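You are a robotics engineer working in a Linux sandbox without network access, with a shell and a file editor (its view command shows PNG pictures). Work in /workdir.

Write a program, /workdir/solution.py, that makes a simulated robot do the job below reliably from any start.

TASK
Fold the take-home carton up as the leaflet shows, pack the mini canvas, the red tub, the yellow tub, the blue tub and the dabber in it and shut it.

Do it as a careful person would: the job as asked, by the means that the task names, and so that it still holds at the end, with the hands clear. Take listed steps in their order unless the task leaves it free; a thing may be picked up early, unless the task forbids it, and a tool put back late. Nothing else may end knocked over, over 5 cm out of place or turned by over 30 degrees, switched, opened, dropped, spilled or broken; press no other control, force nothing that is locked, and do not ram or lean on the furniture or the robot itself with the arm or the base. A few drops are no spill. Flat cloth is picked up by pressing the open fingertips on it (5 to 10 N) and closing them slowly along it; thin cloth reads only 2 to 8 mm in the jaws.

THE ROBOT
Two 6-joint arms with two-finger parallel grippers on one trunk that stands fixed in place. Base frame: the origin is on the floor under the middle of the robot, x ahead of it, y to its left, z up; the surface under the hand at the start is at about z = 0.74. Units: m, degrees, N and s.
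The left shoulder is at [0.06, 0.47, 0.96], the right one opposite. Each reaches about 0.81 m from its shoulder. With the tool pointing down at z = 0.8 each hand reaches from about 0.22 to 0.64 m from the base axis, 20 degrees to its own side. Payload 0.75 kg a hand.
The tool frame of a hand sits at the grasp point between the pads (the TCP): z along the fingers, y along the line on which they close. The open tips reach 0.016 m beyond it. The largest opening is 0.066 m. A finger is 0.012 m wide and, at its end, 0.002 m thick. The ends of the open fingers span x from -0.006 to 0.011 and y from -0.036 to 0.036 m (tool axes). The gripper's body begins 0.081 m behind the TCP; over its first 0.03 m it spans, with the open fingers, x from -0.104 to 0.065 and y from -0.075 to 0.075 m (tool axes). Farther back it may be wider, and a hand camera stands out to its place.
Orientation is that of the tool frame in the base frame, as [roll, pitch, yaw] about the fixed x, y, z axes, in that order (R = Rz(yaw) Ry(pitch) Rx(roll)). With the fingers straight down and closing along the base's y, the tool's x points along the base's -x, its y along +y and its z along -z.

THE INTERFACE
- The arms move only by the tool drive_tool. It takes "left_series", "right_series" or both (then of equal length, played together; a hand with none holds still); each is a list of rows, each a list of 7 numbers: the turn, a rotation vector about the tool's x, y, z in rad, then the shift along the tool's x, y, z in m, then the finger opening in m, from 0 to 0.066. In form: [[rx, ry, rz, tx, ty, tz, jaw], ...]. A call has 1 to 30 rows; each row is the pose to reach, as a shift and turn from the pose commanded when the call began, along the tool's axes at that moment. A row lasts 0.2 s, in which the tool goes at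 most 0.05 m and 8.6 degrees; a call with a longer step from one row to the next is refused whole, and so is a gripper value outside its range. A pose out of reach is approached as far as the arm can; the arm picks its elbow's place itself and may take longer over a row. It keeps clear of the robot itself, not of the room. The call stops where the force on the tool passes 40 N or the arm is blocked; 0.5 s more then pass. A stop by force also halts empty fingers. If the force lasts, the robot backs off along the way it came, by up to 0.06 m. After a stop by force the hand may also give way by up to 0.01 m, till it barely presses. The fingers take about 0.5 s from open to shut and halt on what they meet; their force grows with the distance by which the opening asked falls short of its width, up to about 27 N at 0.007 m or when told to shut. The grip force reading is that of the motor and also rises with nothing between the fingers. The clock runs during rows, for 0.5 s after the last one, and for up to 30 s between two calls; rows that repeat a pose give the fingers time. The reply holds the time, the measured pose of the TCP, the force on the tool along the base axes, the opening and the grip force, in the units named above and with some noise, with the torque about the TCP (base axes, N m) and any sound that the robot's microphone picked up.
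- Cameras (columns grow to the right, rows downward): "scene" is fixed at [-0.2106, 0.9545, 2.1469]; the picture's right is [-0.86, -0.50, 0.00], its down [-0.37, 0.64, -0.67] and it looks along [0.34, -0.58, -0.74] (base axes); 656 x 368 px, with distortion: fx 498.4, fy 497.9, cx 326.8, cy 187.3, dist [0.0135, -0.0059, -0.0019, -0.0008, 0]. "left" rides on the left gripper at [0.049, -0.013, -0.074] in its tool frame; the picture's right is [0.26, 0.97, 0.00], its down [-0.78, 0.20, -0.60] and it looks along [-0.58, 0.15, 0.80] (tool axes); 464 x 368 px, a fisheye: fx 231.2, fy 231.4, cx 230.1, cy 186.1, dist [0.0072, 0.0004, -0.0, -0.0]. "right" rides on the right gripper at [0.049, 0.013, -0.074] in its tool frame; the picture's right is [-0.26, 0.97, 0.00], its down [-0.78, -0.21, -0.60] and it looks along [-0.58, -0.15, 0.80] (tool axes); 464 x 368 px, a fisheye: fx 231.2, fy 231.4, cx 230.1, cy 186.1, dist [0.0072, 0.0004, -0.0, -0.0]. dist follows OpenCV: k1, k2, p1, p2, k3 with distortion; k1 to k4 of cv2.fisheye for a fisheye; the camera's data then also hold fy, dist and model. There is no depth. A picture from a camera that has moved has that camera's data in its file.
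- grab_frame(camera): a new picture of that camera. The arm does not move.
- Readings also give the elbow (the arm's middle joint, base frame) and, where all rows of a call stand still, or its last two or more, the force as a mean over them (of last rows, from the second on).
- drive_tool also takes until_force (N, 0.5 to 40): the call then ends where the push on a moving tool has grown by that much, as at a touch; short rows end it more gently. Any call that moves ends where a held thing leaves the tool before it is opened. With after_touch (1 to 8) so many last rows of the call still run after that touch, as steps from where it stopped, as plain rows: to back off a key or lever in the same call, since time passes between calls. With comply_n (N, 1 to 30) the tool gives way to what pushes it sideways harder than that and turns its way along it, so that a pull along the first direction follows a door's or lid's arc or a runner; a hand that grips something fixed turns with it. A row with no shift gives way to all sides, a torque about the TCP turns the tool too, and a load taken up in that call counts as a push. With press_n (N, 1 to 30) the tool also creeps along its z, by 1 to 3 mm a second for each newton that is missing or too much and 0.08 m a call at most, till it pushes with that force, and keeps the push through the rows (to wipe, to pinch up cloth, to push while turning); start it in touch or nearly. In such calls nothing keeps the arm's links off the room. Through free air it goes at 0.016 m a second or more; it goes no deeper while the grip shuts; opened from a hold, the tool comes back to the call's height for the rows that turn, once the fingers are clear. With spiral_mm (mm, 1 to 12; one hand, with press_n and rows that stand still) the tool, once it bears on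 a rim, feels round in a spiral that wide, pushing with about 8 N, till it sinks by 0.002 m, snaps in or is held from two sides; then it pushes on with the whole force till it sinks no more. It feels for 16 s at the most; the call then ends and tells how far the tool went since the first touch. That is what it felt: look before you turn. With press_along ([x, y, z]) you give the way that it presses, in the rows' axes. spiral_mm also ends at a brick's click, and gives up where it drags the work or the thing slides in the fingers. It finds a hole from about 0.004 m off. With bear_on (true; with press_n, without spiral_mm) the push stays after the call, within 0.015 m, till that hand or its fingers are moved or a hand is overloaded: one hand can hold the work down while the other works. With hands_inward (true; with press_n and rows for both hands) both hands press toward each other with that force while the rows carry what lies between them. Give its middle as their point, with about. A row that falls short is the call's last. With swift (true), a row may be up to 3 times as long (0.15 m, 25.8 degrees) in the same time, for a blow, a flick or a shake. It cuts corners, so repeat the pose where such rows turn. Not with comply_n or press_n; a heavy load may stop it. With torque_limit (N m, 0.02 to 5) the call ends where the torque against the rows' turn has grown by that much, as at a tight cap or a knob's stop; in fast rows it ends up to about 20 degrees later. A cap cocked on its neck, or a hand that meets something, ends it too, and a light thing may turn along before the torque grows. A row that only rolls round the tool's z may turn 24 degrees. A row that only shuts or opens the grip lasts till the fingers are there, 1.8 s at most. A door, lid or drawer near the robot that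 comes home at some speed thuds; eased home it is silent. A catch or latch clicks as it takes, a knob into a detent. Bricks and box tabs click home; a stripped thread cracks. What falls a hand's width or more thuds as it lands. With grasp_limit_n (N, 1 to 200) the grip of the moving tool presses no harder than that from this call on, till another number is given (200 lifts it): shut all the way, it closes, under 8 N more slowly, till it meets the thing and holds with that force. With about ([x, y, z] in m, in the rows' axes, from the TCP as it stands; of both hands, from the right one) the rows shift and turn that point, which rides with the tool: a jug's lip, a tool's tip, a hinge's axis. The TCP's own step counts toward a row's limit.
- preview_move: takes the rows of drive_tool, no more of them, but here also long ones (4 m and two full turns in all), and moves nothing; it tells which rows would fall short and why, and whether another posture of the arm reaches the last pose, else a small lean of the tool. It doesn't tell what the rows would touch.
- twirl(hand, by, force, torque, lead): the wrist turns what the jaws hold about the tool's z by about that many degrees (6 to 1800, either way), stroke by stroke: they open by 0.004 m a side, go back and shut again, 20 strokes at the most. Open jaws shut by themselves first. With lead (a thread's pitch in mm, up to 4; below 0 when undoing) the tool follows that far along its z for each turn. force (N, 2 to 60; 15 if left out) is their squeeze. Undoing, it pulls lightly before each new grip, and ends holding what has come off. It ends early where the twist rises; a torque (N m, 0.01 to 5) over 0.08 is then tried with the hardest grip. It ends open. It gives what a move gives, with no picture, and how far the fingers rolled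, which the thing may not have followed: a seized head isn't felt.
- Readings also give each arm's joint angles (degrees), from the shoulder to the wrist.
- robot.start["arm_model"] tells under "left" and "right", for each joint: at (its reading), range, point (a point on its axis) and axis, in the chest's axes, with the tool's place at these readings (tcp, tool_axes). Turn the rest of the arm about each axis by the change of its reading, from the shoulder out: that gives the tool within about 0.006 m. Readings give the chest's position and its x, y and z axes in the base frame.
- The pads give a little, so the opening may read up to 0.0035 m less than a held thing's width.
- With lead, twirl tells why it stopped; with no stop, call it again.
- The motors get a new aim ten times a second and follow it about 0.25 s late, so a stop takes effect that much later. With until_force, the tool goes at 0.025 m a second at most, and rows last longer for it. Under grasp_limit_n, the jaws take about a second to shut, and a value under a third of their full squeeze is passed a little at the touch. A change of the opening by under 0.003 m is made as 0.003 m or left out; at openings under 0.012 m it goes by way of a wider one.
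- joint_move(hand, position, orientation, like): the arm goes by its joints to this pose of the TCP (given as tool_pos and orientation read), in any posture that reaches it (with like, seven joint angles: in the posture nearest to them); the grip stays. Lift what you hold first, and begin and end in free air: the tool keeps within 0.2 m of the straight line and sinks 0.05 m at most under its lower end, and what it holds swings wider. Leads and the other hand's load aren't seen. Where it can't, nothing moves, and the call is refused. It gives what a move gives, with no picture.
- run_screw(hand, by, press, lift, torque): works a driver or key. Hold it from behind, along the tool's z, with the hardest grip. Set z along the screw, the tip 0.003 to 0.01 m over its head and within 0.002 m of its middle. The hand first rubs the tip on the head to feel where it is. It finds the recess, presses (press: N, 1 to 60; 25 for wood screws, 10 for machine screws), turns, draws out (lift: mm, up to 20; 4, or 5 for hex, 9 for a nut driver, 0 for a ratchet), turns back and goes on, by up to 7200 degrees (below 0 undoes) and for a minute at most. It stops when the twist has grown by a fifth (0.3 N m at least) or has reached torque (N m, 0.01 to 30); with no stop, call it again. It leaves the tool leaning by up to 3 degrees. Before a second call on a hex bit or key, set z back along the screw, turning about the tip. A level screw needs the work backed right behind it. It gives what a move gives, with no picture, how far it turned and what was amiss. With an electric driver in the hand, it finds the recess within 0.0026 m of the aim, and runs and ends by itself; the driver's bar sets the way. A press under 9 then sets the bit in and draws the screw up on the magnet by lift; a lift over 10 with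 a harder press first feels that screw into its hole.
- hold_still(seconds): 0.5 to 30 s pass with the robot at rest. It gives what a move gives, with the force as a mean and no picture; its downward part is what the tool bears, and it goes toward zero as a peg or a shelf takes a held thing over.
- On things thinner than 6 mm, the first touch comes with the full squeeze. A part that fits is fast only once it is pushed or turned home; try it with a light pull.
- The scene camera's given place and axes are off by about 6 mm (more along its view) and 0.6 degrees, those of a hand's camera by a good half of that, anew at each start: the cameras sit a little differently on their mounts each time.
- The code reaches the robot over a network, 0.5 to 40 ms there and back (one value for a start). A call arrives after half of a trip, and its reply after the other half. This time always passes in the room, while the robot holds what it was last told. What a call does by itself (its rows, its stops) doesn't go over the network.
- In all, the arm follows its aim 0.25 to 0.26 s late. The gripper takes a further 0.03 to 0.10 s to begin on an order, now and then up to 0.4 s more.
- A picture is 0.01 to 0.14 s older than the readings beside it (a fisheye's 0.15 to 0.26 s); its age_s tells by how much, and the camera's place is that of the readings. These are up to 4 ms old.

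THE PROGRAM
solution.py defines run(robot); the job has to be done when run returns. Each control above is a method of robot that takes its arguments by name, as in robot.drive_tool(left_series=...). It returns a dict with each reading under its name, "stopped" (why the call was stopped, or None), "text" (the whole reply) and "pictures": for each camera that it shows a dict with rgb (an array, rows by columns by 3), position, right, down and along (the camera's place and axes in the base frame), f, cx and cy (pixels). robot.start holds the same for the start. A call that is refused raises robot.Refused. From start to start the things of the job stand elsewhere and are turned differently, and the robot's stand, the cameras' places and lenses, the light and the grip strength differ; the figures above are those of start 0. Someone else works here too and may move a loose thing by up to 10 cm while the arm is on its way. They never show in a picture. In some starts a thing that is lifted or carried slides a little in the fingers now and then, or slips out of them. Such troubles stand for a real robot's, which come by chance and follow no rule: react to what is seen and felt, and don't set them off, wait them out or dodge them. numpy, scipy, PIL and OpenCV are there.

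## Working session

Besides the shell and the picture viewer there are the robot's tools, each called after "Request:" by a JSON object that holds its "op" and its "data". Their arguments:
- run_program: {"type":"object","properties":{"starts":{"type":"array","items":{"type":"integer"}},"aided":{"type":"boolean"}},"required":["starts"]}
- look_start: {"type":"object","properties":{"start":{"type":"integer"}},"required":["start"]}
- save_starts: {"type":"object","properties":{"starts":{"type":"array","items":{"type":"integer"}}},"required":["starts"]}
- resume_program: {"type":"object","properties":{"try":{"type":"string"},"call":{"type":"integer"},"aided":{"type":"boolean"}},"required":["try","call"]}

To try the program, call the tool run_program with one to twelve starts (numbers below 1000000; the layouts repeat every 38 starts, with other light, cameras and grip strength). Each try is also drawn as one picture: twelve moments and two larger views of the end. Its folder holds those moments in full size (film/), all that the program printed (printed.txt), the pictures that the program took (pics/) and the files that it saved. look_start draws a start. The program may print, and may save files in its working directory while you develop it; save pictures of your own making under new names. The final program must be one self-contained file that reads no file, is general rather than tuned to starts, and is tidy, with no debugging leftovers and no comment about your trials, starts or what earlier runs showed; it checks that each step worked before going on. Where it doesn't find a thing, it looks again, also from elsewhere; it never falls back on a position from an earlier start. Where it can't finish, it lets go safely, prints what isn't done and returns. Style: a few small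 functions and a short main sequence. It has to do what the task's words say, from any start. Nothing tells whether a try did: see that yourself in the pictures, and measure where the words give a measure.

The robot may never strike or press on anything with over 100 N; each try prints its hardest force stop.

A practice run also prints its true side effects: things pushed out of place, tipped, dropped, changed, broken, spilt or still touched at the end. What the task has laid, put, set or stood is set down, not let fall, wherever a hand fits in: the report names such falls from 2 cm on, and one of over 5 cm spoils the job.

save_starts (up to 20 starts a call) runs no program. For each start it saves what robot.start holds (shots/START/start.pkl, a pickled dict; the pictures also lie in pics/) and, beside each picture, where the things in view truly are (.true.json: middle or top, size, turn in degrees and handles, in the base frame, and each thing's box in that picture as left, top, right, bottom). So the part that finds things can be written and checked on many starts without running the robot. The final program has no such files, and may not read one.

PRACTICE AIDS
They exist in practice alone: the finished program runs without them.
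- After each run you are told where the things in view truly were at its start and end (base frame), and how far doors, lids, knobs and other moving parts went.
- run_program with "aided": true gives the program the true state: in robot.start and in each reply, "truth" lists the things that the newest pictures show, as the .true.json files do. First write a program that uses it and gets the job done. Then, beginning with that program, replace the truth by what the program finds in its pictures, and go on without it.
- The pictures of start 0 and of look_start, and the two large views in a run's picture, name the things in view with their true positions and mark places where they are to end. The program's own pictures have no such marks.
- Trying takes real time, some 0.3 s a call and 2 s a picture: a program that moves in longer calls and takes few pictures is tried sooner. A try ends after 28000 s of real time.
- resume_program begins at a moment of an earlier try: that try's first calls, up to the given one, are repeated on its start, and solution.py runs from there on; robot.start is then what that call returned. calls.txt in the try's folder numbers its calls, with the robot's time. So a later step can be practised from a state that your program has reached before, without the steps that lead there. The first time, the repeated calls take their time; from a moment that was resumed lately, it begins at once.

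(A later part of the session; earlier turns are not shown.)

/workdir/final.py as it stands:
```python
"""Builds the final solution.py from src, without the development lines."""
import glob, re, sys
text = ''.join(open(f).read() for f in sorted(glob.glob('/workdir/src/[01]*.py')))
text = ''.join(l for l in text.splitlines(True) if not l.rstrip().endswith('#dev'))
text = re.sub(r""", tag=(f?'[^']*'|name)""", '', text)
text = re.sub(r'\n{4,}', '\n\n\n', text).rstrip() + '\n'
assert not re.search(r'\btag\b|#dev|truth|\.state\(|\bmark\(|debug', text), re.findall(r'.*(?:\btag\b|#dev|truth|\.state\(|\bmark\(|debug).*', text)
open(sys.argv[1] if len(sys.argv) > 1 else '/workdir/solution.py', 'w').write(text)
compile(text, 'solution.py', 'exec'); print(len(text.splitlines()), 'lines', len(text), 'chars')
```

```bash
cd /workdir; cat src/09_fold.py
```

```text
# ---------------------------------------------------------------- Folding
# Each action first plans and yields its score; only if it is taken further does it move the arms. Before it touches the
# carton it tells the rig which crease angles it may leave behind.

CREASE_MOMENT = 170.
OVERBEND = dict(sideR=149, sideL=145, front=141, wingR=172, wingL=172, flap=114)


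def moment(angle, rest):
    """What it takes, in N mm, to hold a crease at an angle."""
    return CREASE_MOMENT * np.clip((angle - rest) / (14 + max(rest, 0) / 1.5), 0, 1)


def span(name):
    return SPAN[name.rstrip('LR')]


def expect(rig, name, *angles, **others):
    rig.outcomes = [{name: angle, **others} for angle in angles]


def moved(move, row, push=STILL):
    return move @ row[0], row[1], move[:3, :3] @ row[2] + push


def grip_row(st, radius, gap=0., clear=0.):
    """The fingers on both faces of a standing flap."""
    angle = st.rig.angle(st.name)
    p = (radius + clear) * way(angle)
    return st.row(0, p.real, p.imag - 1.4, gap, angle - 90)


def slide(rig, target):
    """Puts a fingertip into two opposite notches of the flat blank, and takes it over the table between them."""
    notches = {'left': ('back', -104, 54.5, 8.5, 17), 'right': ('front', 94.6, 57.7, 13, 9)}

    def row(st, out, height, force=0., tilt=0.):
        _, along, seat, dx, dy = notches[st.hand]
        k = st.along / along
        return st.row(0, seat + out * dx, height, 0, tilt, -force * np.array([0.84, 0.54 * k, 1]), k * out * dy)

    def stance(hand, k, beside=()):
        def path(st): return [moved(m, row(st, 0.5, 0)) for m in (np.eye(4), target @ inv(rig.belief.carton()))]
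        st = choose(rig, hand, notches[hand][0], path, [k * notches[hand][1]], (0, -12, -24, -34), (-30, -15, 0, 15, 30), 0.08, beside)
        before, after = (apply(T, TIP)[0] - rig.near_edge for T, _, _ in path(st))
        st.score -= 30 * (before < 0.01 and after > max(-0.01, before))
        return st, path(st)

    pairs = [(right, stance('left', k, rows)[0]) for k in (1, -1) for right, rows in [stance('right', k)]]
    both = max(pairs, key=lambda pair: min(st.score for st in pair))
    yield min(st.score for st in both) if max(rig.belief.angles().values()) < 25 else -np.inf
    approach(rig, {st: (row(st, 1, 0), 50) for st in both})
    rig.enter({st.hand: row(st, 1, 10) for st in both}, 0.003)
    rig.outcomes = [{}]
    rig.drive({st.hand: [row(st, 1, -2.8, 0.5), row(st, 0.5, -2.8, 1.5), row(st, 0, -2.8, 2)] for st in both})
    move = target @ inv(rig.belief.carton())
    drag = {hand: unit((move @ rig.wanted(hand) - rig.wanted(hand))[:3, 3]) for hand in HANDS}
    rig.drive({st.hand: [moved(move, row(st, 0, -2.8, 2), drag[st.hand])] for st in both}, 0.012, 2.5)
    rig.belief = rig.belief.placed(target)
    rocking_free = [(0.25, -1), (0.7, 4), (0.7, 8, 0, 14), (0.7, 8, 0, -8), (0.7, 12, 0, 10), (0.7, 16)]
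    rig.drive({st.hand: [moved(move, row(st, *at)) for at in rocking_free] for st in both}, turn=5)


def carry(rig, target):
    """Takes the carton by a standing side and draws it over the table."""
    def path(st):
        move, held = target @ inv(rig.belief.carton()), grip_row(st, 26)
        over = [moved(raised(m, 3), held) for m in (np.eye(4), move)] + [moved(move, held)]
        return [grip_row(st, 26, 30)], [held] * 2, over, [moved(move, grip_row(st, 26, 30, clear)) for clear in (0, 40)]

    st = max((choose(rig, hand, name, lambda st: sum(path(st), []), [along], cost=0.05) for name in ('sideL', 'sideR') if rig.angle(name) > 55
              for hand, along in (('right', 20), ('left', 45))), key=lambda st: st.score)
    yield st.score
    approach(rig, {st: (path(st)[0][0], 40)})
    first, grip, over, off = path(st)
    st.enter(first[0])
    rig.outcomes = [{}]
    rig.drive({st.hand: grip}, grasp_limit_n=16)
    rig.drive({st.hand: over}, 0.015, 3)
    rig.belief = rig.belief.placed(target)
    rig.drive({st.hand: off})


def free_edge(rig, name):
    """How far a flap's free edge is from its crease, and at what angle. The front wall's is that of its lip."""
    parts = ('front', 'top', 'inner') if name == 'front' else (name,)
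    edge = sum(span(part) * way(rig.angle(*parts[:k + 1])) for k, part in enumerate(parts))
    return abs(edge), np.angle(edge, deg=True)


def edge_row(st, angle, overlap=0., inward=0., up=0., down=0., back=0., lift=0., lag=0., skew=0.):
    """The outer finger against a flap's cut edge, with the tip by overlap below it. inward and up push in the axes of the flap,
    which is short of its angle by lag."""
    edge = (free_edge(st.rig, st.name)[0] - 1.4j) * way(max(0, angle))
    push = (-inward + 1j * up) * way(angle - lag) - 1j * down
    x = edge.real + back + overlap * np.tan(np.radians(max(-12, angle - 90)))
    return st.row(1, x, edge.imag - 1.4 - overlap + lift, 62, push=np.array([push.real, -skew * push.real, push.imag]))


def swing_up(team, name, top, strength):
    """Sets the fingertip against a flap's edge, as far under it as the table allows, and takes it up. The soft arm lags behind,
    so it lifts the harder the more it lags. Tells whether the edge has stayed on the finger."""
    st, (length, start) = team.worker, np.maximum(free_edge(team.rig, name), 0)
    height = length * sind(start)

    def at(angle, inward=1., up=0., **place):
        inward *= strength * np.interp(angle, [8, 25, 45, 70, 90], [10, 8, 5.5, 2, 0] if top > 45 else [11, 11, 10, 9, 9]) * (48 / length) ** 0.5
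        return edge_row(st, angle, np.interp(angle, [48, 85], [min(13, height), 13]), inward, up + moment(angle, start) / length, skew=team.skew(), **place)

    st.enter(at(start, 0, back=5, lift=4))
    down = 3.5 * (height < 8)
    team.work([at(start, 0, down=share * down, back=back) for share, back in ((0.5, 4), (1, 3))])
    team.work([at(start, inward, down=down, back=back) for inward, back in ((0, -1), (0.7, 0), (1, 0), (1, 0))], tag='edge')
    slowly = (0.3, 0.6, 1, 1.4, 1.9, 2.5, 3.3, 4.5, 6, 8, 11, 14, 17) if top < 45 else (0.5, 1.5, 3, 5, 8) if down else (1, 4, 8)
    team.work([at(start, down=share * down) for share in (0.65, 0.3, 0) if down] + [at(start + more) for more in slowly], tag='up')
    angle, up, astray = start + slowly[-1], 0., 21 if down else max(21, 0.4 * length)
    for _ in range(12):
        miss = team.miss() / way(angle)
        if angle >= top and miss.imag < 5 or miss.real > astray:
            break
        up, lag = np.clip(up + 0.2 * miss.imag, -2, 4), np.clip(np.degrees(miss.imag / length), 0, 25)
        *_, angle = angles = np.linspace(angle, min(top, angle + np.clip(17 - 0.7 * lag, 3, 20)), 4 if top > 45 else 6)[1:]
        team.work([at(angle, up=up, lag=lag) for angle in angles], tag=f'up {angle:.0f} {up:.1f} {lag:.0f}')
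    return miss.real <= astray


def lift(rig, name, hand, alongs, hold):
    """Stands a flap up with a fingertip. A flat one is first raised by friction on its cut edge, so that it stays off the table."""
    team = Team(rig, hand, name, lambda st: [edge_row(st, angle, angle / 8, 6 * cosd(angle)) for angle in (0, 45, 98)], alongs, hold,
                tilts=(-7,), leans=(-16, -8, 0, 8, 16), cost=0.6)
    yield min(team.score, next(lay(rig, name, hand, alongs, hold))) if name == 'sideR' else team.score
    st = team.worker
    team.begin(edge_row(st, 0, back=5, lift=5), reading=28)
    for strength in (1, 1.1, 1.2):
        st.enter(edge_row(st, 0, back=8, lift=7))
        st.look(guesses=rig.outcomes or [{}], shift=0.01 if rig.outcomes else 0.004)
        length, start = free_edge(rig, name)
        top = 98 if length * sind(start) > 3.5 else 42
        expect(rig, name, max(start, 1), 10, 20, *[32, 45, 58] * (top > 45))
        if swing_up(team, name, top, strength * (1, 1.05, 0.85)[rig.tried['lift'] % 3]) and top > 45:
            rig.wait(1.5)
            return team.work([st.row(1, 12, length - 6, 62), st.row(1, length / 2, length + 14, 62), st.row(1, length + 8, length + 10, 62)])
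        team.work([edge_row(st, 30, 0, 5), edge_row(st, 22, back=5), edge_row(st, 18, back=16)])


def lay(rig, name, hand, alongs, hold):
    """Presses a raised flap over with the back of the shut fingers, so far that it springs back to where it is wanted."""
    length, top = span(name), OVERBEND[name] + 3 * (name == 'flap') * min(3, rig.tried['lay'])

    def path(st, start):
        def at(angle, load=1., back=0., lift=0.):
            tilt = np.clip((angle - 80) / 2, max(st.tilt, -12), 18)
            face = max(angle, 112 + tilt)
            p = (length - 1.4j) * way(angle) - np.interp(angle, [90, 130], [17, 9]) * way(face) + 2.2 * sind(face)
            force = load * moment(angle, start) / length / cosd(face - angle) * np.interp(angle, [125, 135], [1, 1.25])
            return st.row(-1, p.real + back, p.imag - 1.4 + lift, 0, tilt - st.tilt, force * np.array([-sind(face), 0, cosd(face)]))
        return at(start, 0, 8), [at(angle) for angle in (*steps(start, top, 11), top)], [at(0.8 * top, 0.4), at(0.58 * top, 0), at(0.52 * top, 0, 6, 25)]

    team = Team(rig, hand, name, lambda st: path(st, 50)[1], alongs, hold, tilts=(-10, 0))
    yield team.score
    team.begin(path(team.worker, rig.angle(name))[0])
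    first, over, back = path(team.worker, rig.angle(name))
    team.worker.enter(first)
    ears = {ear + name[-1]: -13 for ear in ('fear', 'bear') if name.startswith('side')}
    expect(rig, name, 8, 45, 63, 83, 96, **ears)
    team.work(over, 4, tag='lay')
    rig.wait(1 if name.startswith('wing') and not rig.tried['lay'] else 3.5)
    team.work(back, tag='off')
    team.shake_off()


def fold_ear(rig, name, hand, height=21):
    """The inner finger walks an ear round its crease. A back ear is then squeezed against its side wall, to clear the back wall's way;
    a front ear is left to spring against the front wall."""
    side, squeezes = 'side' + name[-1], 4 * (name.startswith('bear') or rig.tried['fold_ear'] > 1 and rig.angle(name) > 30)
    along = 93.3 if name.startswith('bear') else -93.3
    on = Y * np.sign(along) * (1 if name[-1] == 'R' else -1)

    def path(st):
        wall, start = rig.angle(side), rig.angle(name)
        up, out = np.array([cosd(wall), 0, sind(wall)]), np.array([sind(wall), 0, -cosd(wall)])

        def at(angle, load=1., lift=0.):
            radius, face = np.interp(angle, [0, 70, 130], [47, 39, 37]), cosd(angle) * out + sind(angle) * on
            p = (height + lift) * up + radius * (cosd(angle) * on - sind(angle) * out) + face * (1.4 + st.bulge(-1, -face, 44 - height))
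            force = -load * 0.3 * moment(angle, start) / radius * (face if angle < 95 else 1.3 * on)
            return st.row(-1, p[0], p[2] - 1.4, np.clip(4 - p @ out + np.interp(angle, [70, 110], [15, 0]), 12, 66), push=force, y=p[1])

        inside = height * up - 5 * out
        pinch = [st.row(-1, inside[0], inside[2] - 1.4, 7, y=-31 * on[1], jaw=0)] * 2 if squeezes else []
        return [at(start - 14, 0)] + [at(angle) for angle in steps(start, 135, 13)], pinch, [at(135, 0.7), at(110, 0.3), at(68, 0), at(62, 0, 35)]

    def prop(st): return 1.4 + st.bulge(1, X, 46 / cosd(st.lean)) - 47 * cosd(84)

    team = Team(rig, hand, side, lambda st: sum(path(st)[:2], []), [along], (side, [-k * along for k in (0.6, 0.35, 0.8)], prop), (0, -15, 12),
                tilts=(-15, -8, 0), leans=(-42, *LEANS, 42))
    yield team.score
    team.begin(path(team.worker)[0][0])
    around, pinch, back = path(team.worker)
    team.worker.enter(around[0])
    rig.state('enter', hand) #dev
    expect(rig, name, -8, 20, 45, 68, 88, **{side: rig.angle(side)})
    team.work(around[1:], 6, tag=name)
    for _ in range(squeezes):
        team.work(pinch, grasp_limit_n=16, tag='pinch')
        if team.arm.gap < 0.002 or team.arm.grip > 12:
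            break
    rig.wait(1.5)
    team.work(back)


def crease_lip(rig):
    """Takes the lip of the half raised front wall by its faces, pushes the wall down on the table by it and bends it over."""
    def path(st):
        def at(wall, lip, gap=0., clear=0., down=0., tilt=None):
            p = (SPAN['front'] - 2) * way(wall) + clear * way(wall + lip)
            return st.row(0, p.real, p.imag - 1.4, gap, (wall + lip - 90 if tilt is None else tilt) - st.tilt, -down * Z)
        wall, lip, end = rig.angle('front'), rig.angle('top', 'inner'), st.tilt + 90
        first = max(wall + lip, 60)
        around = [at(wall, lip, 50, clear, tilt=first - 90) for clear in (64, 0)]
        bend = [at(angle, first - angle, down=4) for angle in np.linspace(wall, 8, 5)] + [at(7, angle - 7, down=5) for angle in np.linspace(first, end, 5)]
        return (around, [at(wall, lip, tilt=first - 90)] * 2, bend,
                [at(8, 0.7 * end, down=4)] + [at(32, 0.52 * end, *off) for off in ((0, 0), (44, 0), (44, 58))])

    st = max((choose(rig, hand, 'front', lambda st: sum(path(st), []), [0], (26, 18), (0, -8, 8, -18, 18)) for hand in HANDS), key=lambda st: st.score)
    yield st.score
    approach(rig, {st: (path(st)[0][0], 10)})
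    (over, first), grip, bend, off = path(st)
    st.enter(over)
    st.enter(first)
    rig.outcomes = [dict(front=front, top=top, inner=inner) for front, top, inner in ((16, 52, 2), (16, 28, 2), (16, 75, 2), (38, 52, 2), (40, 5, 2))]
    rig.drive({st.hand: grip}, grasp_limit_n=14)
    rig.state('grip', st.hand) #dev
    rig.drive({st.hand: bend[:5]})
    rig.state('down', st.hand) #dev
    rig.drive({st.hand: bend[5:]})
    rig.state('bend', st.hand) #dev
    rig.wait(3)
    rig.drive({st.hand: off})


def raised_row(row, mm):
    return raised(row[0], mm), *row[1:]


def lip_row(st, wall, lip, overlap, tilt, gap, inward=0., down=0., back=0.):
    """The inner fingertip on the outside of what hangs on a wall (the front's lip or the lid), by overlap short of its end.
    The outer one stands by gap behind the wall; with no gap the fingers are shut."""
    top, length = (SPAN['top'], SPAN['inner']) if st.name == 'front' else (0, SPAN['lid'])
    edge, slope = SPAN[st.name] * way(wall) + top * way(wall + lip / 2) + (length - 1.4j) * way(wall + lip), max(wall + lip, 112 + tilt)
    p = edge - min(overlap, (edge.imag - 2) / max(sind(slope), 0.01)) * way(slope) + back
    gap = 0 if gap is None else np.clip(gap + (1.4 + (p * way(-wall)).imag) / sind(wall - tilt), 0, 64)
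    return st.row(-1, p.real, p.imag - 1.4, gap, tilt, np.array([-inward, 0, -down]))


# Arguments of lip_row: wall, lip, overlap, tilt, gap, inward, down.
RAISE = [(30, 20, 22, -45, None, 0.5, 0), (55, 12, 22, -45, None, 0.5, 0), (72, 10, 30, -48, None, 0.5, 0), (78, 10, 100, -50, None, 1, 0),
         (80, 10, 158, -50, None, 2, 0), (89, 10, 162, -50, None, 3, 0)]
AJAR = 66
TRAY = dict.fromkeys(('sideL', 'sideR', 'fearL', 'fearR', 'front', 'top', 'inner'), 90)
CLOSED = dict.fromkeys(('bearL', 'bearR', 'back', 'lid', 'wingL', 'wingR', 'flap'), 90)


def wall_row(st, angle, load=1., back=0.):
    """The shut fingers behind the top of the front wall."""
    top, tilt = (SPAN['front'] - 1.4j) * way(angle), np.interp(angle, [20, 45], [-41, -46])
    p = top - min(11, top.imag - 2) * way(max(angle, 112 + tilt)) + back
    force = load * moment(angle, st.rig.angle('front')) / 42 * 1j * way(max(angle, 55))
    return st.row(-1, p.real, p.imag - 1.4, 0, tilt, np.array([force.real, 0, force.imag]))


def roll_row(st, wall, lip, gap=0, jam=0., press=0., load=1., back=0., nearer=0.):
    overlap, tilt, inward, down = (np.interp(wall + lip, [100, 148, 170, 197, 215], column)
                                   for column in ([19, 19, 21, 25, 17], [-44, -56, -42, -18, -6], [1, 3, 0, 0, 1], [0, 1.5, 4, 7, 6]))
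    return lip_row(st, wall, lip, overlap + nearer, tilt, gap, load * max(jam, inward), load * down + press, back)


def roll_path(st, nearer=0.):
    """The inner finger turns the lip over and presses the ears down with it, which stands the sides up. The outer one jams them
    with the wall, so that the lip can let the ears spring back. Then the inner one rolls the lip down and hooks its edge."""
    wall, lip = max(32, st.rig.angle('front')), st.rig.angle('top', 'inner')
    hook = [st.row(-1, -29.6, z, 31, push=np.array([-1, 0, -down]), jaw=30) for z, down in ((20, 6), (10, 6), (1, 4), (0, 3))]
    if lip > 135:
        return [st.row(-1, -38, z, 62) for z in (60, 28)], [], hook
    turn = [roll_row(st, wall, lip, 30, load=0, back=back) for back in (-12j * way(wall + lip), 0)]
    turn += [roll_row(st, angle, lip + more, gap) for angle, more, gap in ((58, 8, 26), (68, 14, 18), (76, 16, 9), (80, 19, 2)) if angle > wall]
    seat = [roll_row(st, angle, lip, 0, jam, press, nearer=nearer) for angle, lip, jam, press in
            ((82, 86, 0, 0), (83, 99, 0, 2), (84, 107, 0, 4), (87, 108, 2, 4), (90, 106, 8, 4), (90, 102, 9, 2))]
    seat += [roll_row(st, 90, lip, 0, jam) for lip, jam in ((84, 10), (64, 10), (64, 10), (80, 9), (95, 6), (112, 3))]
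    return turn, seat, [roll_row(st, 90, 125)] + hook


def roll_front(rig):
    """Stands the front wall up, rolls it over the ears and squeezes it till its tabs click into their slots."""
    team = Team(rig, 'right', 'front', lambda st: sum(roll_path(st), []), [0], ('front', [0, -20, 20, -40, 40], 150), later=TRAY, leans=(-18, -8, 0, 8))
    yield team.score
    st, arm = team.worker, team.arm
    def astride(z, gap, down=0.): return st.row(0, -3.4 if gap else -5.4, z, gap, push=-down * Z)

    def squeeze(jaw, tilt=0.):
        team.work([st.row(1, 1.4, 0, max(9.6, arm.gap * 1000 - 3), tilt, -2 * Z, jaw=jaw)] * 2, grasp_limit_n=200, tag=f'jaw {jaw:.1f} {tilt}')
        return arm.gap * 1000

    team.begin(roll_path(st)[0][0])
    for more in (0, 6):
        wall, lip = rig.angle('front'), dict(top=rig.angle('top'), inner=rig.angle('inner'))
        if wall < 32 - more / 2:
            rig.drive({st.hand: [raised_row(wall_row(st, wall, 0, 45), mm) for mm in (85, 30)]}, jaws_first=True, grasp_limit_n=200)
            st.enter(wall_row(st, wall, 0, 14))
            expect(rig, 'front', 16, 30, 44, **lip)
            team.work([wall_row(st, angle) for angle in (*steps(wall, 90 + more, 10), 90 + more)], 4, tag='wall')
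            rig.wait(2.5)
            team.work([wall_row(st, 60, 0), wall_row(st, 45, 0, 15), raised_row(wall_row(st, 45, 0, 20), 50)])
            st.look(guesses=rig.outcomes, shift=0.005)
    (first, *turn), seat, hook = roll_path(st)
    st.enter(first)
    rig.outcomes = [dict(zip(('front', 'top', 'inner'), angles)) for angles in ((80, 78, 65), (60, 70, 28), (54, 60, 5), (35, 35, 2), (12, 25, 0))]
    team.work(turn, 2, tag='over')
    if team.miss().imag < -14:
        raise Upset('a finger has landed on the front wall')
    for _ in range(3):
        team.work(seat, 2, tag='over')
        if team.miss().imag > -6 or not seat:
            break
        seat = roll_path(st, 9)[1]
    team.work(hook, 2, tag='over')
    team.work([st.row(1, 1.4, 0, jaw, push=-2 * Z) for jaw in (25, 20, 16)], tag='pinch')
    while arm.gap > 0.0091 and arm.jaw > 0.002:
        squeeze(arm.jaw * 1000 - 3.1)
    if 7 < min(squeeze(jaw) for jaw in min(8.6, arm.gap * 1000) + np.array([0.4, -2.8, 0.4])) < 10.5:
        rig.outcomes.append(TRAY)
        rig.tried['squeezed'] += 1
        for tilt, jaw in itertools.product((4, 8, -3, 6), (5, 9)):
            if not rig.locked:
                squeeze(jaw, tilt)
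    team.work([astride(0, 14, 2), astride(0, 24, 2), astride(4, 24), astride(50, 30), astride(85, 66)], tag='up')
    if rig.locked:
        return
    st.look(guesses=rig.outcomes, shift=0.005)
    if rig.angle('front', 'top', 'inner') > 250:
        st.enter(astride(58, 0))
        team.work([astride(49, 0, 4)])
        bear(rig, st.hand, 30)
        team.work([astride(50, 0), astride(60, 0)])


def lift_lid(rig):
    """Takes the lid's flap and lifts the lid by it, pulling it straight, so that the back wall's crease is the one that gives way."""
    top = 56 + 4 * min(2, rig.tried['held'])

    def path(st):
        grip, carton = grip_row(st, 20), rig.belief.carton()
        def swung(row, angle): return moved(carton @ about(*PANELS['back'][1:3], angle) @ inv(carton), row)
        return ([grip_row(st, 20, 30, 45), grip_row(st, 20, 30)], [grip] * 2,
                [swung((*grip[:2], 2.5 * st.frame[:3, 0]), angle) for angle in (*np.linspace(4, top, 9), 0.7 * top, 0.4 * top)],
                [swung(grip_row(st, 20, 34, clear), 0.4 * top) for clear in (0, 0, 50)])

    team = Team(rig, 'left', 'flap', lambda st: sum(path(st), []), [0], ('sideL', [-30, -10], 91))
    yield team.score
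    team.begin(path(team.worker)[0][0], 10, 18)
    around, grip, up, off = path(team.worker)
    for row in around:
        team.worker.enter(row)
    rig.outcomes = [dict(back=back, lid=lid, flap=rig.angle('flap')) for back, lid in ((0, 0), (10, -2), (5, 12), (20, 0))]
    team.work(grip, grasp_limit_n=12, tag='grip')
    team.work(up, tag='lid')
    rig.tried['held'] += team.arm.gap > 0.001
    team.work(off)


def lid_path(st):
    """The shut fingers get under the lid's end, slide down to its crease as it rises, and press the back wall against its ears."""
    wall, lid = st.rig.angle('back'), st.rig.angle('lid')
    behind_flap = 22 + SPAN['flap'] * max(0, cosd(wall + lid + st.rig.angle('flap')))
    rows = [lip_row(st, wall, lid, 22, -37, None, back=back) for back in (behind_flap, 0)]
    return rows + [lip_row(st, *row) for row in RAISE if row[0] + row[1] > wall + lid + 2]


def raise_back(rig):
    """Stands the back wall up against its ears, and lets it come back as far as it will."""
    team = Team(rig, 'left', 'back', lid_path, [0], ('sideL', [-30, -10], 91), later=dict(back=90, lid=30), leans=(0, *LEANS))
    yield team.score
    st = team.worker
    team.begin(lid_path(st)[0], 50, 18)
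    first, *rows = lid_path(st)
    st.enter(first)
    rig.outcomes = [dict(back=back, lid=lid) for back, lid in ((46, 2), (35, 18), (36, 0), (20, 15), (8, 35), (0, 55), (10, 0))]
    team.work(rows, 3, tag='raise')
    rig.wait(2.5)
    team.work([lip_row(st, *at, -45, None) for at in ((80, 8, 150), (72, 8, 80), (55, 6, 40))] + [st.row(-1, 190, 170, 0, -45), st.row(-1, 190, 240, 0, -35)])


def lid_row(st, lid, down=0., inward=0., clear=0., gap=64, wall=90):
    """The inner fingertip on the lid, and the outer one behind the back wall."""
    p = 46.6 * way(wall) + (np.interp(lid, [AJAR, 90], [54, 50]) - 1.4j) * way(wall + lid) + clear * (1 + 1j)
    return st.row(-1, p.real, p.imag, gap, np.interp(lid, [38, AJAR], [-45, -37]), np.array([-inward, 0, -down]))


def swing_path(st):
    """Brings the lid over till it is ajar, with the fingers astride its crease. Only a lid that already stands up leaves them room
    to be open from the start."""
    wall, lid = st.rig.angle('back'), max(38, st.rig.angle('lid'))
    if st.rig.angle('back', 'lid') > 84:
        rows = [lid_row(st, st.rig.angle('lid'), clear=24, wall=wall)]
        rows += [lid_row(st, lid, inward - 1, inward, wall=angle) for angle, inward in np.linspace((wall, 1), (90, 3), 5)]
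    else:
        rows = lid_path(st) + [lip_row(st, 90, lid - 8, 145, -46, None, 2.5, 1)] + [lid_row(st, lid, 2.5, 2, gap=gap) for gap in (0, 64)]
    return rows + [lid_row(st, angle, 3, 1.5) for angle in np.linspace(lid, AJAR, 4)[1:]]


def before_wall(st, x, z=38, gap=0):
    return st.row(1, x, z, gap, -45)


def on_lid(st, z, down=0.):
    return st.row(1, -30, z, 0, -34, -down * Z)


def watching(st):
    """A row from which the hand's camera sees the whole front of the carton."""
    T, jaw, push = before_wall(st, 70, 90, 66)
    return shifted(T, 0.05 * T[:3, 0]), jaw, push


def tuck_row(st, lid, flap, radius=30, push=0., down=0.):
    """The back of the shut fingers on the outside of the lid's flap."""
    p = SPAN['lid'] * way(90 - lid) - 193 + 46.6j + (radius + 3.5j) * way(90 - lid - flap)
    return st.row(1, p.real, p.imag, 0, -34, np.array([-push, 0, -down]))


def tuck(rig, front, back):
    """The right hand presses the flap in and takes it down behind the front wall, while the left one backs the carton."""
    lid, rest = rig.angle('back', 'lid') - 90, rig.angle('flap')
    front.enter(tuck_row(front, lid, rest - 22, 32))
    rig.state('first', 'right', 'left') #dev
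    rig.drive({'right': [tuck_row(front, lid, *at) for at in ((rest, 32), (85, 37, 2.5), (102, 41, 4))]}, 0.012)
    rig.state('tuck', 'right', 'left', both=1) #dev
    for part in ([(max(lid, 73), 114, 36, 7, 0.5)], [(78, 112, 32, 7.5, 1), (81, 109, 30, 7.5, 2), (82, 108, 30, 6, 3)]):
        rig.arm['right'].catch_up(0.5, 1)
        rig.drive({'right': [tuck_row(front, *at) for at in part], 'left': [lid_row(back, AJAR + at[0] - lid, 3 + at[4], at[3]) for at in part]}, 0.012)
        rig.state('tuck', 'right', 'left', both=1) #dev
        if (rig.tool('right') - rig.wanted('right'))[2, 3] > 0.009:
            raise Upset('the flap has met the top of the front wall')
        rig.arm['left'].catch_up(0.5, 1)
    rig.outcomes += [CLOSED, dict(back=88, lid=82, flap=rest)]
    rig.drive({'right': [tuck_row(front, 82, 104, 30, 3, 3)] * 2, 'left': [lid_row(back, 86, 9, 3)] * 2})
    rig.state('tuck', 'right', 'left', both=1) #dev
    rig.drive({'right': [before_wall(front, -7, 52), before_wall(front, 10, 62), watching(front)], 'left': [lid_row(back, 84, 5, push) for push in (3, 1, 0)]})
    rig.state('in', 'right', 'left') #dev


def shut(rig, _):
    """The left hand swings the lid over, while the right one backs the carton; the flap is tucked in, and the lid pressed home.
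    The flap springs against the front wall, and that keeps the lid shut."""
    def look(*guesses):
        rig.belief = rig.belief.guessing(dict(back=89), 1).guessing(dict(flap=rest), 3)
        rig.check(*HANDS, guesses=guesses, shift=0.004)
        for st in (front, back):
            st.locate(rig.belief.frames())

    leans = (0, -8, 8, -18, 18)
    front = choose(rig, 'right', 'front', lambda st: [before_wall(st, 2), watching(st), tuck_row(st, AJAR, 50), tuck_row(st, 83, 108, push=9)], [0], leans=leans)
    back = choose(rig, 'left', 'back', lambda st: swing_path(st) + [lid_row(st, 90, 10)], [0], leans=leans, later=CLOSED)
    yield min(front.score, back.score)
    approach(rig, {front: (before_wall(front, 16), 40), back: (swing_path(back)[0], 50)})
    (first, *rows), rest, tucked = swing_path(back), rig.angle('flap'), rig.angle('back', 'lid') > 160
    rig.enter({'right': before_wall(front, 16), 'left': first})
    front.enter(before_wall(front, 2.5))
    rig.outcomes = [dict(back=wall, lid=lid, flap=rest) for wall, lid in ((72, 70), (52, 52), (48, 35), (44, 12))]
    for k in range(0, len(rows), 3):
        rig.drive({'left': rows[k:k + 3]})
        rig.state('swing', 'left', 'right') #dev
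        if (rig.tool('left') - rig.wanted('left'))[2, 3] > 0.012:
            rig.drive({'left': [lid_row(back, 40, clear=clear) for clear in (0, 10, 40)]})
            raise Upset('the lid is blocked')
        rig.arm['left'].catch_up(0.4, 1)
    rig.drive({'right': [before_wall(front, 25)]})
    for _ in range(2):
        rig.drive({'right': [watching(front)] * 2, 'left': [lid_row(back, AJAR, down) for down in (3.5, 0.5)]})
        look(*(dict(lid=AJAR + more) for more in (-14, -7, 0, 7, 15)))
        if rig.angle('lid') > 57:
            break
        rig.arm['left'].catch_up(0.5, 1)
    mark(rig, 'ajar') #dev
    if 48 < rig.angle('lid') < 77:
        tuck(rig, front, back)
        look(dict(lid=85, flap=92), dict(lid=77, flap=85), dict(lid=80, flap=50))
        tucked = True
    if tucked and (rig.angle('lid', 'flap') > 160 or rig.angle('back', 'lid') > 174):
        rig.drive({'left': [lid_row(back, 90, 6)], 'right': [on_lid(front, 85)]})
        rig.drive({'left': [lid_row(back, 90, 8)] * 3, 'right': [on_lid(front, *at) for at in ((58, 0), (46, 2), (44, 6))]}, 0.012)
        rig.state('home', 'left', 'right', both=1) #dev
        rig.wait(5)
        rig.drive({'right': [on_lid(front, 47), on_lid(front, 70), watching(front)]})
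    rig.drive({'left': [lid_row(back, min(88, rig.angle('lid')), clear=clear) for clear in (3, 15, 45)]})
    rig.state('off', 'left') #dev
```

```bash
cd /workdir; cat src/08_plan.py src/11_job.py
```

```text
# ---------------------------------------------------------------- Choosing how the hands stand

LEANS = (-30, -18, -8, 8, 18, 30)
FRAIL = ('fearR', 'fearL', 'bearR', 'bearL', 'wingR', 'wingL')


class Stance:
    """A hand astride a crease. Places are in mm: x outward from the crease, y along it, z up from the parent panel.
    The hand leans along the crease and tilts across it; side says which finger is the outer one."""

    def __init__(self, rig, hand, name, along, lean, tilt, side):
        self.rig, self.hand, self.name, self.along, self.lean, self.tilt, self.side = rig, hand, name, along, lean, tilt, side
        self.key, self.frame, self.score = (rig.doing, hand, name, lean, side), None, -np.inf

    def locate(self, panels):
        parent, point, axis, _ = PANELS[self.name]
        out = np.cross(Z, axis)
        self.frame = panels[NAMES.index(parent)] @ pose(np.column_stack([out, -axis, Z]), point + abs(axis) * self.along / 1000 + Z * CARD / 2)

    def look(self, **doubts):
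        self.rig.check(self.hand, **doubts)
        self.locate(self.rig.belief.frames())

    def enter(self, row):
        self.rig.enter({self.hand: row})

    def axes(self, tilt=0.):
        return rot(Y, -self.tilt - tilt) @ rot(X, self.lean) @ downward(self.side * X)

    def row(self, finger, x, z, gap, tilt=0., push=STILL, y=0., jaw=None):
        """Puts the inner (-1) or outer (1) fingertip, or their middle (0), at a place; tilt leans the wrist inward."""
        R = self.axes(tilt)
        corner = TIP + [-0.0049 * np.clip(R[2, 0] * 12, -1, 1), finger * self.side * gap / 2000, 0]
        return self.frame @ pose(R, np.array([x, y, z]) / 1000 - R @ corner), max(0, gap if jaw is None else jaw) / 1000, self.frame[:3, :3] @ push

    def bulge(self, finger, toward, depth):
        """How far the finger's last stretch stands out from its tip in a direction."""
        R = self.axes()
        foot = 3.7 - 4.9 * np.clip(R[2, 0] * 12, -1, 1)
        corners = [(x - foot, finger * self.side * y, -d) for d in (0, depth) for x in (-1.2 - .346 * d, 8.6 + .209 * d) for y in (.092 * d, 2.2 + .406 * d)]
        return (corners @ R.T @ toward).max()


def some(rows):
    return [rows[k] for k in sorted({round(k) for k in np.linspace(0, len(rows) - 1, 6)})]


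def ease(hand, rows):
    """A score for how far these rows keep the arm from its limits; it is good above 4 and doubtful below 0."""
    play = comfort(hand, [row[0] for row in rows])
    return min(15, play, 4 * play - 9)


def finger_room(rig, T, gap, card):
    """The least distance in mm from the fingers to the boards, the robot's stand and some points of the card."""
    tips, shanks = fingertips(T, gap), fingertips(shifted(T, -0.07 * T[:3, 2]), gap + 0.04)
    stand = self_room(np.vstack([tips, shanks]), np.array([0.006, 0.006, 0.03, 0.03]), ())
    return min(rig.off_boards(tips) - 6, stand, 1000 * norm(card[:, None] - apply(T, [-0.025 * Z, -0.045 * Z])).min(initial=1) - 15)


def choose(rig, hand, name, path, alongs, tilts=(0,), leans=LEANS, cost=0.12, beside=(), later=None, clear_of=()):
    """The stance in which a path leaves the arm the most play, beside the other hand's rows and with the fingers clear of some panels.
    Early places and tilts, small leans and untried stances are preferred."""
    panels, hurdles = rig.belief.frames(), rig.belief.guessing(later or {}).frames()
    card = rig.belief.points()[np.isin(EDGE_PANEL, [NAMES.index(panel) for panel in clear_of])]
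    commanded = [rig.as_commanded(other(hand), row) for row in beside]
    beside, best, bar = [balls(other(hand), row[0]) for row in beside], None, -np.inf
    for along, tilt, lean, side in itertools.product(alongs, tilts, sorted(leans, key=abs), (1, -1)):
        stance = Stance(rig, hand, name, along, lean, tilt, side)
        price, stale = cost * abs(lean) + min(2, 20 * cost) * tilts.index(tilt) + abs(along - alongs[0]) / 20, 2 * min(2, rig.tried[stance.key])
        if 15 - price - stale < bar:
            continue
        stance.locate(panels)
        rows = path(stance)
        price += abs(solve(hand, rows[0][0]) - rig.arm[hand].q).max() / 100
        stance.score = ease(hand, rows) - price
        for row in some(rows):
            if stance.score - stale > bar:
                own = rig.as_commanded(hand, row)
                room = min(rig.room(hand, row[0], hurdles, beside), finger_room(rig, *row[:2], card), self_room(*own, commanded) + 8, self_room(*own, ()) + 1)
                stance.score = min(stance.score, room / 2 - price)
        if stance.score - stale > bar:
            best, bar = stance, stance.score - stale
    return best


def approach(rig, places):
    """Brings the open hands over the first rows of their stances, by so many mm, and checks the carton from there."""
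    rig.tried.update(stance.key for stance in places)
    print(' stances', *[f'{s.name} {s.hand[0]} along {s.along:.0f} lean {s.lean} tilt {s.tilt} side {s.side} score {s.score:.1f};' for s in places]) #dev
    rig.travel({stance.hand: rig.above(row[0], height) for stance, (row, height) in places.items()})
    rig.check(*(stance.hand for stance in places))
    for stance in places:
        stance.locate(rig.belief.frames())


def bear(rig, hand, reading):
    """Presses down where a hand stands till the arm's force reading is about that."""
    arm = rig.arm[hand]
    for _ in range(4):
        force = max(2, norm(arm.push))
        more = np.clip(0.6 * (reading - norm(arm.force)), -3, min(7, 22 - force))
        if abs(more) < 1.5:
            break
        rig.drive({hand: [(None, arm.jaw, -(force + more) * Z)]})


def brace(row, force):
    """The holding hand's push against the working hand's row."""
    return -force * Z - 0.7 * row[2] * [1, 1, 0]


class Team:
    """One hand works at a crease while the shut fingertips of the other hold the carton down on the table.
    hold gives a crease, places along it and a distance inside it for that hand."""

    def __init__(self, rig, hand, name, path, alongs, hold, hold_tilts=(0, 15, -15, 30, -30, 42, -42), later=None, **ranges):
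        self.rig, self.hand, self.arm, self.force, self.reading = rig, hand, rig.arm[hand], 0., 0.
        self.inside = hold[2] if callable(hold[2]) else lambda stance: hold[2]

        def worker(beside): return choose(rig, hand, name, path, alongs, beside=beside, later=later, **ranges)

        def holder(rows, beside):
            push = brace(max(rows, key=lambda row: norm(row[2][:2])), 10)
            def spot(stance): return [(*stance.row(1, -self.inside(stance), 0, 0)[:2], push)]
            stance = choose(rig, other(hand), hold[0], spot, hold[1], hold_tilts, (-42, -30, -15, 0, 15, 30, 42), 0.03, beside, later, FRAIL)
            return stance, spot(stance)

        def worse(pair): return min(stance.score for stance in pair)

        alone, pairs = path(worker(())), []
        for beside in (some(alone), ()):
            if not pairs or worse(pairs[0]) < 4:
                first = worker(holder(alone, beside)[1])
                second, spot = holder(path(first), some(path(first)))
                pairs.append((first if first.score > 5 else worker(spot), second))
        self.worker, self.holder = max(pairs, key=worse)
        self.score = min(self.worker.score, self.holder.score, 500 * (apply(self.held()[0], TIP)[0] - rig.near_edge - 0.006))

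    def held(self, height=0., force=0.):
        return self.holder.row(1, -self.inside(self.holder), height, 0, push=-force * Z)

    def begin(self, row, height=40, reading=25):
        """Brings the working hand over its first row, presses the carton down and looks where that has left it."""
        rig, hand = self.rig, self.holder.hand
        approach(rig, {self.worker: (row, height), self.holder: (self.held(), 65)})
        landing = [self.held(height) for height in (35, 15, 9, 5, 2)] + [self.held(0, force) for force in (1, 2.5, 4)]
        rig.drive({hand: landing}, jaws_first=True, grasp_limit_n=200)
        if (rig.tool(hand) - self.held()[0])[2, 3] > 0.009:
            raise Upset('the holding hand has landed on an edge')
        bear(rig, hand, reading)
        self.force, self.reading = norm(rig.arm[hand].push), reading
        self.worker.look(shift=0.006)

    def miss(self):
        """How far the working hand is short of its aim, in mm: outward as the real part, upward as the imaginary one."""
        x, _, z = (apply(self.rig.wanted(self.hand), TIP) - apply(self.rig.tool(self.hand), TIP)) @ self.worker.frame[:3, :3]
        return 1000 * complex(x, z)

    def skew(self):
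        """By how much a push has to lean along the crease to aim at the holding hand, so that it does not turn the carton."""
        x, y, _ = (apply(self.rig.tool(self.holder.hand), TIP) - apply(self.rig.tool(self.hand), TIP)) @ self.worker.frame[:3, :3]
        return y / abs(x)

    def shake_off(self):
        """Rocks the working hand and lifts it further, for as long as the card clings to its fingers."""
        for _ in range(4):
            if norm(self.arm.force) < 12 and abs(self.miss()) < 15:
                break
            T = self.rig.wanted(self.hand)
            rocked = [about(apply(T, TIP), self.worker.frame[:3, 0], angle) @ T for angle in (12, -12, 0)]
            self.work([(at, self.arm.jaw, STILL) for at in (*rocked, raised(T, 15))], tag='SHAKE')

    def work(self, rows, every=99, tag='', **options):
        """Drives the working hand under load, so many rows at a time, and braces the carton against it."""
        for k in range(0, len(rows), every):
            if k and norm(self.arm.force) < 22:
                self.arm.catch_up(0.7, 3)
            part = rows[k:k + every]
            braced = [(None, 0, brace(row, self.force)) for row in part]
            self.rig.drive({self.hand: part, self.holder.hand: braced}, **options)
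            if tag: self.rig.state(f'{tag} /{self.force:.0f}', self.hand, self.holder.hand) #dev
            self.force = min(25, self.force + np.clip(0.5 * (self.reading - 2 - norm(self.rig.arm[self.holder.hand].force)), 0, 3))
        self.arm.trim = np.zeros(6)
# ---------------------------------------------------------------- The job

GOOD, MOVE_COST, HOPELESS = 4, 2.5, -14

# For each flap the hand that folds it. Then, for lifting it and for laying it over: places along the crease for that hand,
# places for the other hand, and how far inside the crease that one holds.
FLAPS = dict(side=('right', ([-15], [-15, 0, 15], 134), ([-45, -60, -25], [40, 20, 60], 114)),
             wing=('left', ([220], [205, 190], 132), ([280, 295, 260], [195, 215, 175], 108)),
             flap=('left', ([0], [0, -20, 20], 145), ([0], [0], 145)),
             front=('right', ([0], [0, -20, 20], 140), ([-30, -45, -10], [55, 35, 75], 120)))


def stand(rig, name):
    """The next action toward standing a flap up."""
    hand, *places = FLAPS[name.rstrip('LR')]
    action, (alongs, *hold) = (lay, places[1]) if rig.angle(name) > 38 else (lift, places[0])
    return action(rig, name, hand, alongs, (name, *hold))


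def turn_in(rig, name):
    return fold_ear(rig, name, 'right' if name.startswith('fear') else 'left')


def make_front(rig, name):
    wall, lip = rig.angle(name), rig.angle('top', 'inner')
    if wall + lip < 36:
        return stand(rig, name)
    return crease_lip(rig) if lip < 42 - 6 * rig.tried['crease_lip'] else roll_front(rig)


def make_back(rig, name):
    flat = rig.angle(name, 'lid') < 5
    return lift_lid(rig) if rig.tried['held'] < 1 + flat * (1 + rig.tried['raise_back']) else raise_back(rig)


def stood(rig, name): return rig.angle(name) + 10 * (max(rig.angle(ear + name[-1]) for ear in ('fear', 'bear')) > 30)
def rolled(rig, name): return bool(rig.locked) or rig.tried['squeezed'] > 3 and rig.angle(name, 'top', 'inner') > 250
def lifted(rig, name): return rig.angle(name) + min(15, rig.angle('lid'))
def closed(rig, name): return min(rig.angle('back', name) - 90, rig.angle('back') + 4, rig.angle('flap') + 50)


# A step takes actions till its progress reaches aim, or after some repeats least. It is taken up again if its progress
# falls below keep before its stage is over. home is where the carton best lies for it.
Step = collections.namedtuple('Step', 'what name action progress aim least keep home')
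STAGES = [[*(Step('the sides', name, stand, stood, 76, 70, 68, (0.39, -0.11, 5)) for name in ('sideR', 'sideL')),
           *(Step('the ears', name, turn_in, Rig.angle, 60, 55, 45, (0.385, -0.07, 6)) for name in ('fearR', 'fearL')),
           *(Step('the ears', name, turn_in, Rig.angle, 84, 76, 0, (0.385, -0.07, 6)) for name in ('bearR', 'bearL')),
           Step('the front wall', 'front', make_front, rolled, 1, 1, 0, (0.4, -0.08, 0))],
          [*(Step('the wings', name, stand, Rig.angle, 88, 85, 80, (0.39, -0.135, -1)) for name in ('wingR', 'wingL')),
           Step('the flap', 'flap', stand, Rig.angle, 55, 50, 40, (0.39, -0.135, -1)),
           *(Step('the back wall', name, turn_in, Rig.angle, 80, 74, 70, (0.385, -0.085, 0)) for name in ('bearR', 'bearL'))],
          [Step('the back wall', 'back', make_back, lifted, 31, 27, 0, (0.385, -0.085, 0))],
          [Step('the ' + name, name, pack, packed, 1, 1, 1, (0.385, -0.085, 0)) for name in PLACES],
          [Step('the lid', 'lid', shut, closed, 85, 83, 0, (0.385, -0.085, 0))]]


def survey(rig):
    """Finds the blank, the table's edge and the boards."""
    views = views_from(rig, STATIONS[1]) + views_from(rig, STATIONS[0])
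    for hand, camera in rig.camera.items():
        camera.tint = table_tint([view for view in views if view.hand == hand])
    T = find(views[:2], carton_shape({}), np.array([0.43, -0.1, TABLE_Z]), 0.2, range(-48, 49, 4), 0.005)[1]
    rig.belief = rig.belief.placed(T)
    if not rig.adopt(views, [rig.belief]):
        recover(rig)
    rig.near_edge, rig.far_edge = table_edge(views), max(rig.far_edge, rig.belief.points()[:, 0].max() + 0.01)
    for view in views[2:]:
        score, T = find([view], [('laden_board', BOARD)], [0.48, 0, TABLE_Z] + 0.41 * OUTWARD[view.hand], 0.22, range(0, 180, 6), 0.004)
        print(f' board {score:.2f}', T[:2, 3].round(3), round(yaw_of(T)), 'edge', round(rig.near_edge, 3)) #dev
        rig.boards += [T] * int(score > 0.25)


def suspected(rig, T):
    """The states in which the last action may have left a carton that lies at about T."""
    loose = rig.belief.placed(T, 0.008).guessing(rig.belief.angles(), 2.5)
    return [loose.guessing(outcome).guessing(rig.locked, 1.5) for outcome in (*filter(None, rig.outcomes), {})]


def recover(rig):
    """Gets both hands clear, and finds the carton again from one station after another."""
    rig.retreat()
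    for station in STATIONS[1:] + STATIONS[:1]:
        try:
            views, was = views_from(rig, station), rig.belief.carton()
        except Upset:
            rig.retreat()
            continue
        T = find(views, carton_shape(rig.belief.angles()), was[:3, 3], 0.15, yaw_of(was) + np.arange(-48, 49, 4), 0.005)[1]
        if rig.adopt(views, suspected(rig, was) + suspected(rig, T)):
            rig.belief = rig.belief.mended(views, rig.locked)
            return
    raise GaveUp("the carton can't be made out")


def review(rig):
    """Lifts the hands off the carton and looks at what has become of it."""
    for hand in sorted(HANDS, key=lambda hand: norm(rig.arm[hand].push)):
        rig.withdraw([hand])
    views = rig.views(HANDS)
    if not rig.adopt(views, suspected(rig, rig.belief.carton())):
        raise Upset('the carton does not look as expected')
    before = rig.belief.angles() #dev
    rig.belief = rig.belief.mended(views, rig.locked)
    for n in HINGES: abs(before[n] - rig.angle(n)) > 6 and print('MENDED', n, round(before[n]), round(rig.angle(n)), rig.truth.get(n, {}).get('now')) #dev


def perform(rig, plan):
    rig.doing = plan.__name__
    try:
        next(plan, None)
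        if rig.outcomes:
            review(rig)
    except Upset as why:
        print('UPSET', rig.robot.n, why) #dev
        recover(rig)
    rig.report() #dev
    rig.tried[rig.doing] += bool(rig.outcomes)
    rig.outcomes = []


def rating(rig, plan):
    rig.doing = plan.__name__
    return next(plan)


def move_carton(rig, target):
    return (carry if max(rig.angle('sideL'), rig.angle('sideR')) > 55 else slide)(rig, target)


def better_place(rig, step, score):
    """A place near the step's home where its next action would go clearly better than here, if there is one.
    Where room is short, the card may nudge a board."""
    real, here = rig.belief, rig.belief.carton()
    card, home = apply(inv(here), real.points()[::5]), np.array([max(step.home[0], rig.near_edge + 0.09), *step.home[1:]])
    def at(cell): return on_table(*home + np.multiply(cell, [0.02, 0.02, 10]))
    def fits(T): return T[0, 3] > rig.near_edge + 0.05 and apply(T, card)[:, 0].max() < rig.far_edge
    def crowding(T): return max(0, 6 - min(rig.off_boards(apply(between(here, T, t), card)) for t in (0.6, 1))) / 5

    prices = {cell: crowding(at(cell)) for cell in itertools.product(range(-2, 4), range(-5, 6), range(-3, 4)) if fits(at(cell))}
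    cells, values, best = [cell for cell in prices if prices[cell] < 4.5], {}, (0, 0, 0)
    while cells and len(values) < (10 if max(score, values.get(best, score)) > -1 else 30) and values.get(best, -np.inf) < GOOD:
        cell = min(cells, key=lambda cell: norm(np.subtract(cell, best)) + 0.3 * norm(cell) + 0.4 * prices[cell])
        cells.remove(cell)
        rig.belief = real.placed(at(cell))
        value, rig.belief = rating(rig, step.action(rig, step.name)) - prices[cell], real
        values[cell] = min(value, rating(rig, move_carton(rig, at(cell))) + GOOD) if value > score + MOVE_COST else value
        best = max(values, key=values.get)
    print(f' here {score:.1f};', *(f'{cell} {value:.1f}'.replace(', ', ',') for cell, value in values.items())) #dev
    return at(best) if values.get(best, -np.inf) > score + MOVE_COST else None


def attempt(rig, step):
    """Takes a step's next action, after moving the carton if the arms can't do it well where it lies."""
    for may_move in (True, True, False):
        mark(rig, step) #dev
        plan = step.action(rig, step.name)
        score = rating(rig, plan) - rig.tried['fell short']
        target = better_place(rig, step, score) if may_move and score < GOOD - MOVE_COST else None
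        if target is None:
            break
        move = move_carton(rig, target)
        rating(rig, move)
        print('MOVE', move.__name__, target[:2, 3].round(3), round(yaw_of(target))) #dev
        perform(rig, move)
        rig.tried['fell short'] = 0
    if score < HOPELESS:
        raise GaveUp(f'the hands have no way to get at {step.what}')
    print('ACT', step.name, plan.__name__, round(score, 1)) #dev
    perform(rig, plan)


def work_through(rig, stage):
    """Works at the first step of a stage that is not done, or has come undone, till none is left."""
    tried = collections.defaultdict(collections.Counter)
    while True:
        step = next((step for step in stage if step.progress(rig, step.name) < rig.bars.get(step, step.aim)), None)
        rig.bars.update({done: done.keep for done in stage[:stage.index(step) if step else None]})
        if step is None:
            return
        rig.tried = tried[step]
        if rig.tried['attempts'] >= 20:
            raise GaveUp(f'{step.what} failed time after time')
        rig.tried['attempts'] += 1
        attempt(rig, step)
        rig.bars[step] = np.interp(rig.tried[rig.doing], [1, 3], [step.aim, step.least])


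def stand_back(rig):
    """Puts back whatever is still held, and parks the hands."""
    try:
        for hand, arm in rig.arm.items():
            if arm.load:
                rig.travel({hand: raised(arm.load.taken_at, 50)})
                set_down(rig, hand, arm.load.taken_at)
        rig.withdraw()
        rig.travel({})
    except Upset:
        rig.retreat()


def run(robot):
    rig = Rig(robot)
    try:
        survey(rig)
        for stage in STAGES:
            work_through(rig, stage)
            rig.locked = TRAY
    except (GaveUp, Upset) as why:
        to_do = (step.what for stage in STAGES for step in stage if rig.bars.get(step) != step.keep)
        print(f'Stopped: {why}. Not done:', ', '.join(dict.fromkeys(to_do)))
    stand_back(rig)
```

```bash
cd /workdir; python3 final.py; cp solution.py old/final_069.py; grep -n "print(" solution.py; head -30 solution.py
```

```text
1877 lines 101732 chars
1876:        print(f'Stopped: {why}. Not done:', ', '.join(dict.fromkeys(to_do)))
"""Folds the take-home carton, packs the art things in it and shuts it.

The hand cameras keep track of the carton's place, its crease angles and the arms' own errors. Each fold is made by one
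hand while the other holds the carton down, and is looked at afterwards and repeated if need be. Folded card springs
back, so every flap is taken well past the angle at which it is to stay.

Poses are 4 x 4 matrices in metres; angles are in degrees; places on the carton are in millimetres.
"""
import collections
import itertools
import re
import time

import cv2
import numpy as np
from scipy.spatial import ConvexHull
from scipy.spatial.transform import Rotation

HANDS = ('left', 'right')
X, Y, Z = np.eye(3)
OUTWARD = {'left': Y, 'right': -Y}
STILL = np.zeros(3)
TABLE_Z = 0.74


class Upset(Exception):
    """A move did not go as planned."""


class GaveUp(Exception):
```

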